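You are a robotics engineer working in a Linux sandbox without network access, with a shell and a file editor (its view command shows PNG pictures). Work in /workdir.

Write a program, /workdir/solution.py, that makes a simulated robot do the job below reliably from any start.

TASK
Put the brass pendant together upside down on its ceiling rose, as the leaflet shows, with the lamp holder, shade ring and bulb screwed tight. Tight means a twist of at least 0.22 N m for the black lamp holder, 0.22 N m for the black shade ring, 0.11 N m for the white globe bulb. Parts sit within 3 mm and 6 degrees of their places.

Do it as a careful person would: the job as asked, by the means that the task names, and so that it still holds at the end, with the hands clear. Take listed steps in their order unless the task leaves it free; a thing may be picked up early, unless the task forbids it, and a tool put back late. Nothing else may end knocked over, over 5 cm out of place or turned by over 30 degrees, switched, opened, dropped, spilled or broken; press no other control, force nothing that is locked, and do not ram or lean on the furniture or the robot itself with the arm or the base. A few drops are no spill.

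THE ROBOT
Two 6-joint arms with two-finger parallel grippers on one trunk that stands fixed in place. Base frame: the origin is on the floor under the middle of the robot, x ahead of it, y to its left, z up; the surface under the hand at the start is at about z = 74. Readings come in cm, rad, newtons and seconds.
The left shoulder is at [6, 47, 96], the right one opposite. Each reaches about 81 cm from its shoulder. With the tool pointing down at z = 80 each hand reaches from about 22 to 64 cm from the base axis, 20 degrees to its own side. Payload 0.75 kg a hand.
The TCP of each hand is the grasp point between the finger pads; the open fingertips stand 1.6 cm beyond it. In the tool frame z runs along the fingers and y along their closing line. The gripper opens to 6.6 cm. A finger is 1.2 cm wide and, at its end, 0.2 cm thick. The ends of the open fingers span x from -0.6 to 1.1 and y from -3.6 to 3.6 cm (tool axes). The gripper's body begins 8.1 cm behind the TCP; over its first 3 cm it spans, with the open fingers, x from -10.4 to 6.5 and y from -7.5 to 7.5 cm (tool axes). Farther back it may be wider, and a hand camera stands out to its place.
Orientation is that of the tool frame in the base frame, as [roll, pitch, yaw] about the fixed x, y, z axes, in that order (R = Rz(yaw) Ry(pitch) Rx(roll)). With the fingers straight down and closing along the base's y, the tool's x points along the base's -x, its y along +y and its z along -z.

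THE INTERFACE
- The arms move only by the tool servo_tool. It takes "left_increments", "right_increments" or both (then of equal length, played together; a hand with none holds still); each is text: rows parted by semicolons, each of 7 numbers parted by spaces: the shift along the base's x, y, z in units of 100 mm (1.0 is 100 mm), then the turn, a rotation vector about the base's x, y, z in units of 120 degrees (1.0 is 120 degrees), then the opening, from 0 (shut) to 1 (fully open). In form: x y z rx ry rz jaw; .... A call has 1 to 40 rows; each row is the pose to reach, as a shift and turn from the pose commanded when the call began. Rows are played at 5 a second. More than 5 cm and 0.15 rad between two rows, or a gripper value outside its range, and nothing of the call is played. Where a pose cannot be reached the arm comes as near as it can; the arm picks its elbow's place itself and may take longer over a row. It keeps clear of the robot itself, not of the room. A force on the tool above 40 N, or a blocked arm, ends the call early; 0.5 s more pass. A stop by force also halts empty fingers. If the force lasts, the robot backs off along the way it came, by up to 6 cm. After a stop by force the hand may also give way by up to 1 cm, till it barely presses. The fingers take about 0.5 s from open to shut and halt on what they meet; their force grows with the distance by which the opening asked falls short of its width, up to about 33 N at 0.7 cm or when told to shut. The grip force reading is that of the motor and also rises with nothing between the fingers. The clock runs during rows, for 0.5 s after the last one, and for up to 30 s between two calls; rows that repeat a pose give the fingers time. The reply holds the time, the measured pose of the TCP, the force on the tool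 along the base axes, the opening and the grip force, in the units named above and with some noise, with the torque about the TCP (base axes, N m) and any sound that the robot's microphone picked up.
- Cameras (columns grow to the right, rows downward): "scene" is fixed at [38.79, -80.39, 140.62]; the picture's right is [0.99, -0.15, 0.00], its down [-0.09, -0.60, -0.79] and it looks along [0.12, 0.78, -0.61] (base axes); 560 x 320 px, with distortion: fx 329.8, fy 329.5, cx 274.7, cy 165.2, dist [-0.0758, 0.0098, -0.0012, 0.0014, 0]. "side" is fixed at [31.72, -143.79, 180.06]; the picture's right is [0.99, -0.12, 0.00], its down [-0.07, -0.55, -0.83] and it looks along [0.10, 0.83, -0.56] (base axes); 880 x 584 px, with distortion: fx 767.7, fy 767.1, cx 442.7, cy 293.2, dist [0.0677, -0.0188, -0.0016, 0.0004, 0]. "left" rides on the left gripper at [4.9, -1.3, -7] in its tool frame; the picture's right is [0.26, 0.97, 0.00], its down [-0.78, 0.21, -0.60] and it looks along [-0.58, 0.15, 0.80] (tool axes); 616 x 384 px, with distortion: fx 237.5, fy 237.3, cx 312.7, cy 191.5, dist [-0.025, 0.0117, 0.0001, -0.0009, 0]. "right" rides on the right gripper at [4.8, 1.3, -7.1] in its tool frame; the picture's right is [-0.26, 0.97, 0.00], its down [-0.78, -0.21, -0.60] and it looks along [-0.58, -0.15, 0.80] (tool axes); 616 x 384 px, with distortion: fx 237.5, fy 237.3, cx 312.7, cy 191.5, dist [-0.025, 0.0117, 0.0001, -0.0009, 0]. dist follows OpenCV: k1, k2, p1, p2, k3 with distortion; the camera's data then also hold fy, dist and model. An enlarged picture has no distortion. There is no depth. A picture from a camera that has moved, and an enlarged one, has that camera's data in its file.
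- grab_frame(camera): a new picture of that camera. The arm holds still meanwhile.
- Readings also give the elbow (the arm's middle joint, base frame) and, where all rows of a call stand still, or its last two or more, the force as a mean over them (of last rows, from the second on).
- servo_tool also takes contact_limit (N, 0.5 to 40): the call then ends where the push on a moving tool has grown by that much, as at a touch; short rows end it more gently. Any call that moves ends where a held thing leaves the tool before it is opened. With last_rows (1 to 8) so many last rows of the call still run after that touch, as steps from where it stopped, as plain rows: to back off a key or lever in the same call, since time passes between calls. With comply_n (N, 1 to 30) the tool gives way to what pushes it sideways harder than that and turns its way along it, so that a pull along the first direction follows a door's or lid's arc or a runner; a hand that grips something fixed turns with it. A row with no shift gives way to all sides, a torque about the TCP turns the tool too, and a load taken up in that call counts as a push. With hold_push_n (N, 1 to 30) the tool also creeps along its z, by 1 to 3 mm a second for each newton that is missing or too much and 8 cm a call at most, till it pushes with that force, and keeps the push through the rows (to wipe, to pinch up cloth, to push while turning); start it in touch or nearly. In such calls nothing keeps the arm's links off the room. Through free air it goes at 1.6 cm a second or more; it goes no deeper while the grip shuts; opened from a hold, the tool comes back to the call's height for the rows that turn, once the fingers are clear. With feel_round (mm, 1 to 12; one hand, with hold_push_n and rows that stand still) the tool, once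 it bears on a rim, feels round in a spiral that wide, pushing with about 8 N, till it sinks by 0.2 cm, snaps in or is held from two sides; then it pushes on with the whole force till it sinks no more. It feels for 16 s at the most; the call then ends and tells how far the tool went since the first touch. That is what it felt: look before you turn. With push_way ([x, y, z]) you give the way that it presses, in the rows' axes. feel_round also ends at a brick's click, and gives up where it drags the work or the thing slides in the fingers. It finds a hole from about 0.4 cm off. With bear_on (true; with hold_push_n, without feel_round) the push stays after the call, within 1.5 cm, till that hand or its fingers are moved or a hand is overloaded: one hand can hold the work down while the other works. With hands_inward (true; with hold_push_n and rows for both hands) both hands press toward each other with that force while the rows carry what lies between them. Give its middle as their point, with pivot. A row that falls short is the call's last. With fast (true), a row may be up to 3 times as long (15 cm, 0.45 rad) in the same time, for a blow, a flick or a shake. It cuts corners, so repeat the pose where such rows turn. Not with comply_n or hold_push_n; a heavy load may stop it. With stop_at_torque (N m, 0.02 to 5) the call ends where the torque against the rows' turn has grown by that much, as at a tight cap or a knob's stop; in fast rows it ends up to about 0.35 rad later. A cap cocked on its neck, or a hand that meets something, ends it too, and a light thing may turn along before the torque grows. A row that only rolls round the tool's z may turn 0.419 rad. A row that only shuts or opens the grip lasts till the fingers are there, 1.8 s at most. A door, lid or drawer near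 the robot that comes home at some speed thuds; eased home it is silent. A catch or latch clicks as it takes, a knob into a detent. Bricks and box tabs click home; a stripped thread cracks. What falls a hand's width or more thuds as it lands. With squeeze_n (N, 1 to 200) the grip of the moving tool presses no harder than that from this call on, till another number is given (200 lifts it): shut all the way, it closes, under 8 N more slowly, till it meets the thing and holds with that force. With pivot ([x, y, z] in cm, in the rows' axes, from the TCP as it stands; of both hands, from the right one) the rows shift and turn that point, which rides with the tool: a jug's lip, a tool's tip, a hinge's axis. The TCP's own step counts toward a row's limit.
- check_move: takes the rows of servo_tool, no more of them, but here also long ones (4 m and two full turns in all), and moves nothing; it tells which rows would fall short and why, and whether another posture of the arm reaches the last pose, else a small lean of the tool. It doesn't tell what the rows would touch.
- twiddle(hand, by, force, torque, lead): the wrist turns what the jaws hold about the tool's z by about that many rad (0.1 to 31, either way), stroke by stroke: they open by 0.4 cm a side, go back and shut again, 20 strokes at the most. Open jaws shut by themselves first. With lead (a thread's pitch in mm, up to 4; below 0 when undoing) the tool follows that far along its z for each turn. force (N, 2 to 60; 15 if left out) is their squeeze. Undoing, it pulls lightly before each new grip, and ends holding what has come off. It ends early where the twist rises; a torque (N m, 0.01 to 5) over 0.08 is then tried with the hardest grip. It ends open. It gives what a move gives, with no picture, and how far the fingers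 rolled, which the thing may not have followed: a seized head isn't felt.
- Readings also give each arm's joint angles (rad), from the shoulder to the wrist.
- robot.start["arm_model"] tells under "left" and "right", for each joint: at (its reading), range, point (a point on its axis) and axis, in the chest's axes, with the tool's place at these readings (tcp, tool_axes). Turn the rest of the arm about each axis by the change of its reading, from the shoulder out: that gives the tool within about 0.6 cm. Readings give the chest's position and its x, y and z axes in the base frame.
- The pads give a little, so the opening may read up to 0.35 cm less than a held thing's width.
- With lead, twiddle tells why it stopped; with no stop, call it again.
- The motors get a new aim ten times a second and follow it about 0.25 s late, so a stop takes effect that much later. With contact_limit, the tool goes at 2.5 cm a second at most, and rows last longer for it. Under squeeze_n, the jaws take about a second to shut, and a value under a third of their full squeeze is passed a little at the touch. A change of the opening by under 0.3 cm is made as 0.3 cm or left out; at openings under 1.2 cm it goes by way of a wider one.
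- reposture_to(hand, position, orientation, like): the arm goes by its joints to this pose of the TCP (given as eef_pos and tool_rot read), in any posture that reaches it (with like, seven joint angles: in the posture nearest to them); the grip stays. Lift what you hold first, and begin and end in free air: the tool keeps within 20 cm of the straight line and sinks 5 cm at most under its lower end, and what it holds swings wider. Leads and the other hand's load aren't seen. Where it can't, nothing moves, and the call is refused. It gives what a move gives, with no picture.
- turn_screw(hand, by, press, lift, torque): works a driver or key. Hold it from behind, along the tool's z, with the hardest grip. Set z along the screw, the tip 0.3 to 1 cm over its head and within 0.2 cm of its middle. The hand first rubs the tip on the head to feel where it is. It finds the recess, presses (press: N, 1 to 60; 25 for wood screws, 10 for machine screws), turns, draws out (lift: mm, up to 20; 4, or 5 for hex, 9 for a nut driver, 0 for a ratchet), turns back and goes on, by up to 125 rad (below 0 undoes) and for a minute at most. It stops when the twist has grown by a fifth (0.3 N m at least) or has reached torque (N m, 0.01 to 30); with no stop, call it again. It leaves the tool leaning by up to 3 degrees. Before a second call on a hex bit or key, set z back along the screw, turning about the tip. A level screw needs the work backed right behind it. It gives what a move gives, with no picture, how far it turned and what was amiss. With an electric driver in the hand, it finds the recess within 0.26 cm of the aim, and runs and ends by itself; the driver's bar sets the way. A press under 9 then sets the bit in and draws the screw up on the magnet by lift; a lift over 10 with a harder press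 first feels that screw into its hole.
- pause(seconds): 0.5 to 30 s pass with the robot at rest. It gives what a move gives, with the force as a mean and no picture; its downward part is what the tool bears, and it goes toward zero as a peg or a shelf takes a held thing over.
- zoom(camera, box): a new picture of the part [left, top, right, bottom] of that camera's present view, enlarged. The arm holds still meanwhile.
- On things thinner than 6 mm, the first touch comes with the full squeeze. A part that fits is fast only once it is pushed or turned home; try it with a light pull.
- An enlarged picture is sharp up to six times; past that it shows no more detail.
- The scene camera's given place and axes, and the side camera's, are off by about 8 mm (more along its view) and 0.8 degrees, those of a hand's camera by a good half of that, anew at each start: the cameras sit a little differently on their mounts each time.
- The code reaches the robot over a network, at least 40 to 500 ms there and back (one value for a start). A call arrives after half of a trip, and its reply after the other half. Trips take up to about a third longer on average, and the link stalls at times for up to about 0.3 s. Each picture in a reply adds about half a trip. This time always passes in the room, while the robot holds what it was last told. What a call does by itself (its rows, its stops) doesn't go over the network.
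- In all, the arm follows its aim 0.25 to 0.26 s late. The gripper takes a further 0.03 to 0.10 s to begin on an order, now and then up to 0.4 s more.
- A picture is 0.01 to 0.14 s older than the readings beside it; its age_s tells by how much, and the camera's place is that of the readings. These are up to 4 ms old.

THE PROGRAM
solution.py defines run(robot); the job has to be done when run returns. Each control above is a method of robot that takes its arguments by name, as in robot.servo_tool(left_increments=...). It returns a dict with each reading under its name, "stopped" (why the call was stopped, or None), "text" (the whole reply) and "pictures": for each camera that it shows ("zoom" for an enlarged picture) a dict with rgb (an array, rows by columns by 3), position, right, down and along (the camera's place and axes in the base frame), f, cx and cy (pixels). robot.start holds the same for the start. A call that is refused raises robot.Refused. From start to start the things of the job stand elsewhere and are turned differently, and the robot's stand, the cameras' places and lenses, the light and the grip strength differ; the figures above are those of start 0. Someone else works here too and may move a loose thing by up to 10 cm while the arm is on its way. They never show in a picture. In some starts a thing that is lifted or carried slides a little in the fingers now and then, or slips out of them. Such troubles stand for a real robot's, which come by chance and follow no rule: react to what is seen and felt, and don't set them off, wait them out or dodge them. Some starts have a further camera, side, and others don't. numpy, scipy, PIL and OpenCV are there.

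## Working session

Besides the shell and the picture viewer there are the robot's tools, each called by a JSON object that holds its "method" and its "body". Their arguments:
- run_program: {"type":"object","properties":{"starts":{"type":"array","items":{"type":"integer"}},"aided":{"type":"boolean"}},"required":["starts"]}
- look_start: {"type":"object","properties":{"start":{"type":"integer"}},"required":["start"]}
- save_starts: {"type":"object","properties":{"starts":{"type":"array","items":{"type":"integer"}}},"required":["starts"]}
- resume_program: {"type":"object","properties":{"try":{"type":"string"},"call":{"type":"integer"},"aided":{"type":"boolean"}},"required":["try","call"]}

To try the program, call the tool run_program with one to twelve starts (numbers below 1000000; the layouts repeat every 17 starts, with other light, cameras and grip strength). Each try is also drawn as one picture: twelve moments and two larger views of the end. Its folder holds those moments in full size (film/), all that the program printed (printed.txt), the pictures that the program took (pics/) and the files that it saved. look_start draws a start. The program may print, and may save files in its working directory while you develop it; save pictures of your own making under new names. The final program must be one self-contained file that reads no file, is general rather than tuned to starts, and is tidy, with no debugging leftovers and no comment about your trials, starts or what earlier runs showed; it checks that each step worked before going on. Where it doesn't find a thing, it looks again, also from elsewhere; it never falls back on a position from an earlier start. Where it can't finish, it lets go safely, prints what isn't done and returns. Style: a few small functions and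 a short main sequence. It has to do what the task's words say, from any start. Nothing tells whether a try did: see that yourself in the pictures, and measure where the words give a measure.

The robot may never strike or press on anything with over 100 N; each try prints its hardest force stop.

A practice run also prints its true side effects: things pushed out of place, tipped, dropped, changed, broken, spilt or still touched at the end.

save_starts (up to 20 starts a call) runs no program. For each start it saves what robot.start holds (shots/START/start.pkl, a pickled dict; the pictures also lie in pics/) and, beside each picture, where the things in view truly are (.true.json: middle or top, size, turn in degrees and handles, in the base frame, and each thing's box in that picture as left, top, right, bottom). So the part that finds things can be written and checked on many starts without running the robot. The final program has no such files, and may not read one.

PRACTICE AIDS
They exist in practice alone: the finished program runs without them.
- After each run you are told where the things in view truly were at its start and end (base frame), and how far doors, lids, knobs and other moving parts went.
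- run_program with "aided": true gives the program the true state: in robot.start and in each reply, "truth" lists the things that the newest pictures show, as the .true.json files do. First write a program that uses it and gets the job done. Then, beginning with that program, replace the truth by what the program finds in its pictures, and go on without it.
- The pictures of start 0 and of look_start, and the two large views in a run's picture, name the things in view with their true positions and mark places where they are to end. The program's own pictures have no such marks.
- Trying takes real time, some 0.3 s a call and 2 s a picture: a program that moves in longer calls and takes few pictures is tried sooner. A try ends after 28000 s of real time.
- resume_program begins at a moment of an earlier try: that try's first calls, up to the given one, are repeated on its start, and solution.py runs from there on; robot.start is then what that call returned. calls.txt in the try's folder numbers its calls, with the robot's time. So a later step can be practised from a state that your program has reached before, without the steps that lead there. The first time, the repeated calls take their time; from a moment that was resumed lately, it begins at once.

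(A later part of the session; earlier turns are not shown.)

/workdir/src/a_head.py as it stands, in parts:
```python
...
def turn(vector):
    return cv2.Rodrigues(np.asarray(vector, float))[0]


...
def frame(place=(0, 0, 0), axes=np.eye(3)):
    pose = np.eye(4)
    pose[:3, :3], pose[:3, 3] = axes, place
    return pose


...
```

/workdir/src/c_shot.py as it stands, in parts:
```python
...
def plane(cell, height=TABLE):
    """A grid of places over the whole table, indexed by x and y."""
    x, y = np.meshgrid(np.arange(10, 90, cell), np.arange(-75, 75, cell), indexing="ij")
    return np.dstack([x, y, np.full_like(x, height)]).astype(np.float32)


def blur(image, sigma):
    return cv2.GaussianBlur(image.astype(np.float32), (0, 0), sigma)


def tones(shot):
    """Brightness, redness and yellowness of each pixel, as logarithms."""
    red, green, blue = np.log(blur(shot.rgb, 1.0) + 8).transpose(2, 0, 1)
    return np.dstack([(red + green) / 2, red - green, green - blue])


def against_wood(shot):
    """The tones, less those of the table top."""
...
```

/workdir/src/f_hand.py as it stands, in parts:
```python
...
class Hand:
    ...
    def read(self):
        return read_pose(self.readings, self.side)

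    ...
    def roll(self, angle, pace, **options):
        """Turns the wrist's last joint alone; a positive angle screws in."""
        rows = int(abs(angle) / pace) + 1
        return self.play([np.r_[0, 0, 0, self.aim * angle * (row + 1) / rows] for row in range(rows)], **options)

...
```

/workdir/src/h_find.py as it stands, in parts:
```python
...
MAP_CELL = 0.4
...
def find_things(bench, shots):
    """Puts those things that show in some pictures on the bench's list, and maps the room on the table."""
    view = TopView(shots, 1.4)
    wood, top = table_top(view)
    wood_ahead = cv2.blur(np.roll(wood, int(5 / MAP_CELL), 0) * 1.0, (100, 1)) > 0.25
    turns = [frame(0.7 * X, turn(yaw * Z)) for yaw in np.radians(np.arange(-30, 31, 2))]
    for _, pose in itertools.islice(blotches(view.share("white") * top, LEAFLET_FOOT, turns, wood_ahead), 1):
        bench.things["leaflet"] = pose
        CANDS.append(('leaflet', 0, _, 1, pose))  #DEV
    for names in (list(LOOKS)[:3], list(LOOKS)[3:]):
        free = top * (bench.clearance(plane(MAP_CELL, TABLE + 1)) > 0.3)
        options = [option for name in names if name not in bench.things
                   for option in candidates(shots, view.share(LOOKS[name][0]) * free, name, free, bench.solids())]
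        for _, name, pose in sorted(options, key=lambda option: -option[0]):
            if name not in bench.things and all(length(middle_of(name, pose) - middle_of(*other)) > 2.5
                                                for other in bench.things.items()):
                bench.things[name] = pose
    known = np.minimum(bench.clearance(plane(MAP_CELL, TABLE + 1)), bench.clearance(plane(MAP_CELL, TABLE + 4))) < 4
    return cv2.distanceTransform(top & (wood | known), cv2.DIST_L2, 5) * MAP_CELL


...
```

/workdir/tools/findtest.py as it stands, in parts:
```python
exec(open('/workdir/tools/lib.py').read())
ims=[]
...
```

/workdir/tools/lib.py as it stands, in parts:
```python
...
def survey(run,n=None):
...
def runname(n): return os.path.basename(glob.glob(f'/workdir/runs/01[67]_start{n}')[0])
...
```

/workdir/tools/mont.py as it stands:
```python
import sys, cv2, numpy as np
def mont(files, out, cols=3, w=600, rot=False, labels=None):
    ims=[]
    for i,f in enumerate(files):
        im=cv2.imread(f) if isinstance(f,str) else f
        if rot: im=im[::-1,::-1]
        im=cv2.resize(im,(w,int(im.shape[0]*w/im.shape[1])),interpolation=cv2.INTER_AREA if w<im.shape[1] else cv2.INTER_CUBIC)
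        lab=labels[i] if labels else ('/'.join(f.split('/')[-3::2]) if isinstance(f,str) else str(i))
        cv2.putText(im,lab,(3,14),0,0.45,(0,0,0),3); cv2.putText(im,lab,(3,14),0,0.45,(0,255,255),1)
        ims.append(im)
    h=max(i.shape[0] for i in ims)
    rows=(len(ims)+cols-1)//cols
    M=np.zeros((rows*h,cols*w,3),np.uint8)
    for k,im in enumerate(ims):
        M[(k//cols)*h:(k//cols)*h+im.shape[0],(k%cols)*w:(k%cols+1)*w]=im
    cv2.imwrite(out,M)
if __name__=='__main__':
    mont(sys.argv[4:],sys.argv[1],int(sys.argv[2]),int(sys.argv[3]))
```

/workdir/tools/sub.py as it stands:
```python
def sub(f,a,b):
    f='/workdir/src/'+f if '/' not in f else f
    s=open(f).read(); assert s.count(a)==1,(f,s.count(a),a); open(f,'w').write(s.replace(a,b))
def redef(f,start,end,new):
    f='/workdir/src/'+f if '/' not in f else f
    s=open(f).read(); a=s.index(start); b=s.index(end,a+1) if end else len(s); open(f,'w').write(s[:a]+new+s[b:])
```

```bash
cd /workdir && python3 - <<'E'
exec(open('/workdir/tools/sub.py').read())
sub('h_find.py','''    wood_ahead = cv2.blur(np.roll(wood, int(5 / MAP_CELL), 0) * 1.0, (100, 1)) > 0.25
    turns = [frame(0.7 * X, turn(yaw * Z))''','''    nearness = 1.5 - plane(MAP_CELL)[..., 0] / 100
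    turns = [frame(axes=turn(yaw * Z))''')
sub('h_find.py','turns, wood_ahead), 1):\n        bench.things["leaflet"] = pose','turns, nearness), 1):\n        bench.things["leaflet"] = pose @ frame(0.8 * X)')
exec(open('/workdir/tools/lib.py').read())
for n in (18,27,33):
    d,K,S=survey(runname(n))
    for k in K.values():
        R=np.array([(tones(s)-against_wood(s))[0,0] for s in S if s.linkage is k]); print(n,np.median(R,0),R.min(0),R.max(0))
E
grep "\] \(t\|back\|forth\|open\) \|SCREW\|depth\|MOUNT" runs/015_start3/log.txt | sed 's/  */ /g; s/| rose.*//' | cut -c1-150
```

```text
18 [5.04 0.09 0.16] [4.79 0.09 0.15] [5.13 0.12 0.18]
18 [5.02 0.16 0.21] [4.74 0.14 0.18] [5.18 0.18 0.23]
27 [5.04 0.09 0.17] [4.86 0.09 0.17] [5.11 0.11 0.19]
27 [5.02 0.12 0.17] [4.93 0.11 0.16] [5.12 0.13 0.19]
33 [5.04 0.1  0.19] [4.89 0.1  0.19] [5.1  0.12 0.22]
33 [5.05 0.09 0.17] [4.82 0.08 0.16] [5.14 0.11 0.21]
[187 0s] SCREW holder
[190 364s] > reposture_to right {'hand': 'right', 'position': [46.79, -15.43, 92.78], 'orientation': [3.077, 0.028, -2.464], 'like': [0.634, 0.583, 0.
[197 372s] back [-0.05 -0.13 -0.38] [ 0.07 -0.14] -2.494 [0.0, 0.7, -0.1] 0.0 6.57 holder [46.7, -15.8, 87.7] yaw -133.0 tilt 0 
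[198 376s] > servo_tool right {'squeeze_n': 8} [46.52, -15.7, 88.75] F [5.4, 3.3, 4.8] M [-0.21, 0.19, 0.01] open 3.81 7.9
[199 381s] > servo_tool right {'stop_at_torque': 0.11} [46.48, -15.72, 88.68] F [-0.5, -1.1, 0.0] M [0.03, 0.17, 0.03] open 3.81 7.6
[199 381s] forth [-0.11 -0.08 -0.5 ] [ 0.09 -0.09] 2.494 [-0.5, -1.1, 0.0] 0.03 3.81 holder [46.6, -15.8, 87.6] yaw -59.0 tilt 0 
[201 386s] back [-0.07 -0.12 -0.47] [ 0.06 -0.2 ] -2.494 [-0.1, -0.3, 0.6] 0.03 6.6 holder [46.7, -15.8, 87.6] yaw -59.0 tilt 0 
[202 389s] > servo_tool right {'squeeze_n': 8} [46.5, -15.73, 88.71] F [-2.5, -1.2, 1.2] M [0.04, -0.06, 0.0] open 3.84 6.8
[203 394s] > servo_tool right {'stop_at_torque': 0.11} [46.48, -15.73, 88.65] F [0.0, 1.0, 0.7] M [0.03, -0.01, 0.06] open 3.84 6.7
[203 394s] forth [-0.11 -0.09 -0.53] [-0.17 -0.15] 2.491 [0.0, 1.0, 0.7] 0.06 3.84 holder [46.6, -15.8, 87.5] yaw 16.0 tilt 0 
[205 399s] back [-0.18 -0.15 -0.59] [-0.32 -0.19] -2.489 [-4.9, -3.9, -0.3] -0.04 6.6 holder [46.6, -15.8, 87.5] yaw 16.0 tilt 0 
[206 402s] > servo_tool right {'squeeze_n': 8} [46.51, -15.76, 88.66] F [-1.0, -0.5, -0.5] M [0.02, -0.03, -0.03] open 3.84 7.0
[207 410s] > servo_tool right {'stop_at_torque': 0.11} [46.47, -15.72, 88.59] F [4.5, 2.3, 0.3] M [-0.03, 0.26, 0.07] open 3.84 7.5
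[207 410s] forth [-0.12 -0.08 -0.59] [-0.17 -0.19] 2.496 [4.5, 2.3, 0.3] 0.07 3.84 holder [46.6, -15.8, 87.5] yaw 90.0 tilt 0 
[209 415s] back [-0.12 -0.15 -0.61] [-0.21 -0.31] -2.489 [-0.7, -0.4, -0.5] -0.01 6.6 holder [46.6, -15.8, 87.5] yaw 90.0 tilt 0 
[210 418s] > servo_tool right {'squeeze_n': 8} [46.42, -15.75, 88.58] F [-7.3, -3.9, 0.1] M [0.18, -0.23, -0.05] open 3.84 7.0
[211 426s] > servo_tool right {'stop_at_torque': 0.11} [46.47, -15.79, 88.52] F [0.5, 1.4, -0.2] M [0.1, 0.05, 0.05] open 3.84 7.0
[211 426s] forth [-0.12 -0.15 -0.66] [-0.25 -0.42] 2.491 [0.5, 1.4, -0.2] 0.05 3.84 holder [46.6, -15.9, 87.4] yaw 165.0 tilt 0 
[213 431s] back [-0.12 -0.19 -0.69] [-0.35 -0.31] -2.498 [-1.4, -1.1, -0.2] 0.02 6.6 holder [46.6, -15.9, 87.4] yaw 164.0 tilt 0 
[214 434s] > servo_tool right {'squeeze_n': 8} [46.39, -15.76, 88.5] F [2.2, 2.7, 1.6] M [0.0, 0.18, -0.04] open 3.81 6.5
[215 441s] > servo_tool right {'stop_at_torque': 0.11} [46.44, -15.87, 88.44] F [-1.9, -0.6, 0.7] M [0.13, -0.04, 0.1] open 3.81 7.4
[215 441s] forth [-0.15 -0.23 -0.74] [-0.39 -0.45] 2.489 [-1.9, -0.6, 0.7] 0.1 3.81 holder [46.6, -15.9, 87.3] yaw -119.0 tilt 0 
[217 446s] back [-0.15 -0.25 -0.73] [-0.32 -0.47] -2.485 [-4.3, -3.2, -0.7] -0.05 6.6 holder [46.6, -15.9, 87.3] yaw -119.0 tilt 0 
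[218 449s] > servo_tool right {'squeeze_n': 8} [46.46, -15.83, 88.46] F [4.9, 3.2, 2.2] M [-0.01, 0.25, 0.0] open 3.81 7.1
[219 450s] > servo_tool right {'stop_at_torque': 0.11} STOP:stopped in row 3 (right hand): the torque grew by the amount asked; the commanded pose is 
[219 450s] forth [-0.16 -0.18 -0.71] [-0.27 -0.44] -2.196 [-3.7, -1.5, 0.2] -0.25 3.84 holder [46.6, -15.9, 87.3] yaw -139.0 tilt 0 
[221 454s] back [-0.17 -0.12 -0.68] [-0.37 -0.43] -1.508 [1.1, 1.2, 0.6] 0.04 6.6 holder [46.6, -15.9, 87.3] yaw -139.0 tilt 0 
[222 456s] > servo_tool right {'squeeze_n': 25} [46.42, -15.73, 88.48] F [-3.1, -2.2, -0.3] M [0.25, -0.39, -0.04] open 3.75 22.0
[223 457s] t [-0.17 -0.09 -0.7 ] [-0.32 -0.26] -1.503 [-0.6, 0.3, 0.4] 0.29 3.75 holder [46.6, -15.9, 87.3] yaw -139.0 tilt 0 
[224 458s] t [-0.17 -0.09 -0.7 ] [-0.25 -0.37] -1.473 [3.3, 0.9, 0.9] 0.44 3.75 holder [46.6, -15.9, 87.3] yaw -140.0 tilt 0 
[226 460s] open [-0.17 -0.1 -0.71] [-0.24 -0.38] -1.421 [0.4, 0.8, 0.8] 0.03 6.57 holder [46.6, -15.9, 87.3] yaw -140.0 tilt 0 
[235 474s] > servo_tool right {'squeeze_n': 200} [59.3, -33.34, 77.61] F [-6.6, -1.7, 2.1] M [0.1, 0.21, -0.07] open 0.24 32.4
[238 477s] MOUNT shade
[248 497s] depth [-0.15 0.05 0.69] [-1.9, -1.4, -1.9] shade [46.2, -15.8, 92.5] yaw -151.0 tilt 1 
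[250 502s] depth [-0.08 0.26 -0.37] [-0.6, 0.9, 2.1] shade [46.3, -15.7, 91.7] yaw -150.0 tilt 2 
[251 502s] depth [-0.08 0.26 -0.37] [-0.6, 0.9, 2.1] shade [46.3, -15.7, 91.7] yaw -150.0 tilt 2 
[252 507s] depth [ 0.16 -0.09 -3.46] [1.3, 2.1, 1.7] shade [46.5, -16.0, 88.4] yaw -151.0 tilt 2 
[264 524s] > servo_tool right {'squeeze_n': 200} [46.61, -36.79, 75.69] F [-4.7, -0.2, 7.4] M [0.11, 0.16, 0.1] open 5.19 32.8
[267 526s] MOUNT washer
[278 547s] depth [-0.02 -0.04 0.55] [3.5, 2.5, 0.0] washer [46.4, -16.0, 90.5] yaw -92.0 tilt 0 
[280 552s] depth [ 0.08 0.06 -0.32] [-1.2, -0.7, 1.1] washer [46.5, -15.9, 89.7] yaw -92.0 tilt 1 
[281 572s] > servo_tool right {'hold_push_n': 5, 'feel_round': 4, 'push_way': [0, 0, -1]} ['the right tool went since the first touch: [0.21, 0.04, -0
[282 572s] depth [ 0.35 0.13 -3.09] [3.3, 4.8, 9.1] washer [46.7, -15.9, 86.9] yaw -93.0 tilt 0 
[283 574s] depth [ 0.22 -0.01 -3.06] [5.3, 7.9, 3.9] washer [46.6, -16.0, 86.9] yaw -94.0 tilt 0 
[295 592s] > servo_tool right {'squeeze_n': 200} [34.05, -40.9, 75.97] F [-2.3, 0.7, 3.3] M [-0.05, -0.12, -0.01] open 5.25 32.9
[297 593s] MOUNT ring
[308 614s] depth [-0.04 -0.2 0.47] [3.6, 2.0, -0.9] ring [46.4, -16.1, 90.6] yaw 152.0 tilt 2 
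[310 619s] depth [ 0.16 0.03 -0.27] [2.5, 0.2, 2.2] ring [46.6, -15.8, 89.9] yaw 152.0 tilt 1 
[311 638s] > servo_tool right {'hold_push_n': 5, 'feel_round': 4, 'push_way': [0, 0, -1]} ['the right tool went since the first touch: [-0.29, 0.02, -
[312 638s] depth [-0.06 0.01 -1.87] [-12.3, -14.6, 10.2] ring [46.4, -15.9, 88.5] yaw 155.0 tilt 0 
[313 641s] depth [-0.04 0.01 -1.89] [-10.0, -11.7, 15.5] ring [46.4, -15.9, 88.5] yaw 156.0 tilt 0 
[318 645s] SCREW ring
[321 651s] > reposture_to right {'hand': 'right', 'position': [46.19, -15.9, 92.91], 'orientation': [3.077, 0.024, -2.464], 'like': [0.634, 0.557, 0.0
[328 659s] back [-0.08 0.04 -0.38] [0.12 0.2 ] -2.496 [2.4, 1.9, 2.1] 0.02 6.6 ring [46.4, -15.9, 88.5] yaw 156.0 tilt 0 
[329 662s] > servo_tool right {'squeeze_n': 8} [46.13, -15.77, 89.38] F [-0.2, -1.6, 3.0] M [-0.03, 0.09, -0.03] open 5.28 5.6
[330 666s] > servo_tool right {'stop_at_torque': 0.11} [46.18, -15.64, 89.28] F [0.8, 0.7, -0.3] M [-0.08, 0.0, 0.06] open 5.19 8.5
[330 666s] forth [-0.01 0.02 -0.54] [0.31 0.13] 2.489 [0.8, 0.7, -0.3] 0.06 5.19 ring [46.3, -15.9, 88.3] yaw -123.0 tilt 0 
[332 671s] back [-0.21 -0.09 -0.66] [-0.15 -0.13] -2.489 [-4.0, -3.3, -0.4] 0.0 6.57 ring [46.3, -15.9, 88.3] yaw -123.0 tilt 0 
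[333 673s] > servo_tool right {'squeeze_n': 8} [46.0, -15.8, 89.16] F [-4.9, -4.1, 0.3] M [0.14, -0.13, -0.01] open 5.34 8.2
[334 680s] > servo_tool right {'stop_at_torque': 0.11} [46.04, -16.02, 89.02] F [-2.3, -2.9, 1.5] M [0.08, -0.03, 0.02] open 5.34 8.9
[334 680s] forth [-0.15 -0.36 -0.79] [-0.44 -0.48] 2.492 [-2.3, -2.9, 1.5] 0.02 5.34 ring [46.2, -16.0, 88.2] yaw -48.0 tilt 0 
[336 684s] back [-0.2 -0.1 -0.76] [-0.21 -0.31] -2.491 [-1.4, -0.8, -1.2] 0.01 6.6 ring [46.2, -16.0, 88.2] yaw -49.0 tilt 0 
[337 687s] > servo_tool right {'squeeze_n': 8} [46.06, -15.87, 89.01] F [5.5, 3.9, 4.6] M [-0.26, 0.17, 0.01] open 5.19 8.1
[338 695s] > servo_tool right {'stop_at_torque': 0.11} [46.1, -15.84, 89.03] F [-2.0, -2.1, 0.5] M [0.15, 0.14, 0.05] open 5.19 8.3
[338 695s] forth [-0.09 -0.18 -0.78] [-0.21 -0.31] 2.492 [-2.0, -2.1, 0.5] 0.05 5.19 ring [46.2, -16.0, 88.0] yaw 27.0 tilt 0 
[340 700s] back [-0.09 -0.06 -0.78] [-0.25 -0.13] -2.485 [3.1, 2.0, 0.4] 0.0 6.57 ring [46.2, -16.0, 88.0] yaw 27.0 tilt 0 
[341 703s] > servo_tool right {'squeeze_n': 8} [46.13, -15.87, 89.03] F [4.9, 3.3, 4.9] M [-0.31, 0.16, 0.03] open 5.34 8.2
[342 708s] > servo_tool right {'stop_at_torque': 0.11} STOP:stopped in row 19 (right hand): the torque grew by the amount asked; the commanded pose is
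[342 708s] forth [-0.24 -0.01 -0.8 ] [-0.23 -0.22] 1.665 [1.8, 1.1, 0.7] -0.15 5.25 ring [46.2, -16.0, 87.9] yaw 158.0 tilt 0 
[344 715s] back [-0.24 -0.04 -0.81] [-0.2 -0.18] -1.496 [-1.6, -0.8, -0.5] -0.03 6.54 ring [46.2, -16.0, 87.9] yaw 158.0 tilt 0 
[345 717s] > servo_tool right {'squeeze_n': 25} [45.96, -15.75, 89.0] F [-1.8, -1.5, -0.4] M [0.12, -0.22, -0.05] open 5.28 22.7
[346 718s] t [-0.23 -0.08 -0.81] [-0.12 -0.14] -1.487 [-2.8, -2.8, 0.3] 0.14 5.28 ring [46.2, -16.0, 87.9] yaw 157.0 tilt 0 
[347 719s] t [-0.23 -0.08 -0.81] [-0.14 -0.18] -1.45 [-2.4, -1.6, 0.4] 0.22 5.28 ring [46.2, -16.0, 87.9] yaw 155.0 tilt 0 
[348 720s] t [-0.22 -0.08 -0.81] [-0.14 -0.2 ] -1.421 [-1.7, -1.9, -1.1] 0.25 5.28 ring [46.2, -16.0, 87.9] yaw 153.0 tilt 0 
[349 722s] t [-0.21 -0.07 -0.82] [-0.04 -0.17] -1.377 [-1.4, -1.2, 0.1] 0.26 5.28 ring [46.2, -16.0, 87.9] yaw 151.0 tilt 0 
[350 723s] t [-0.2 -0.07 -0.82] [-0.07 -0.2 ] -1.34 [3.3, 3.6, 2.2] 0.33 5.25 ring [46.2, -16.0, 87.9] yaw 149.0 tilt 0 
[351 724s] t [-0.2 -0.05 -0.83] [ 0.09 -0.14] -1.307 [4.5, 2.1, 2.2] 0.34 5.25 ring [46.2, -16.0, 87.9] yaw 147.0 tilt 0 
[352 725s] t [-0.2 0.04 -0.84] [ 0.12 -0.14] -1.267 [3.7, 2.9, 1.8] 0.33 5.25 ring [46.2, -16.0, 87.9] yaw 147.0 tilt 0 
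[353 726s] t [-0.22 0.03 -0.84] [ 0.04 -0.17] -1.23 [-3.3, -2.3, 0.2] 0.36 5.25 ring [46.2, -16.0, 87.9] yaw 145.0 tilt 0 
[354 727s] t [-0.2 0.03 -0.84] [ 0.1 -0.15] -1.192 [-2.5, -2.7, -0.8] 0.41 5.25 ring [46.2, -16.0, 87.9] yaw 143.0 tilt 0 
[355 728s] t [-0.19 0.03 -0.84] [ 0.06 -0.04] -1.164 [1.7, 1.6, -0.6] 0.52 5.25 ring [46.2, -16.0, 87.9] yaw 141.0 tilt 0 
[357 730s] open [-0.19 0.03 -0.84] [ 0.12 -0.06] -1.105 [-1.1, 0.1, -0.4] -0.02 6.6 ring [46.2, -16.0, 87.9] yaw 141.0 tilt 0 
```

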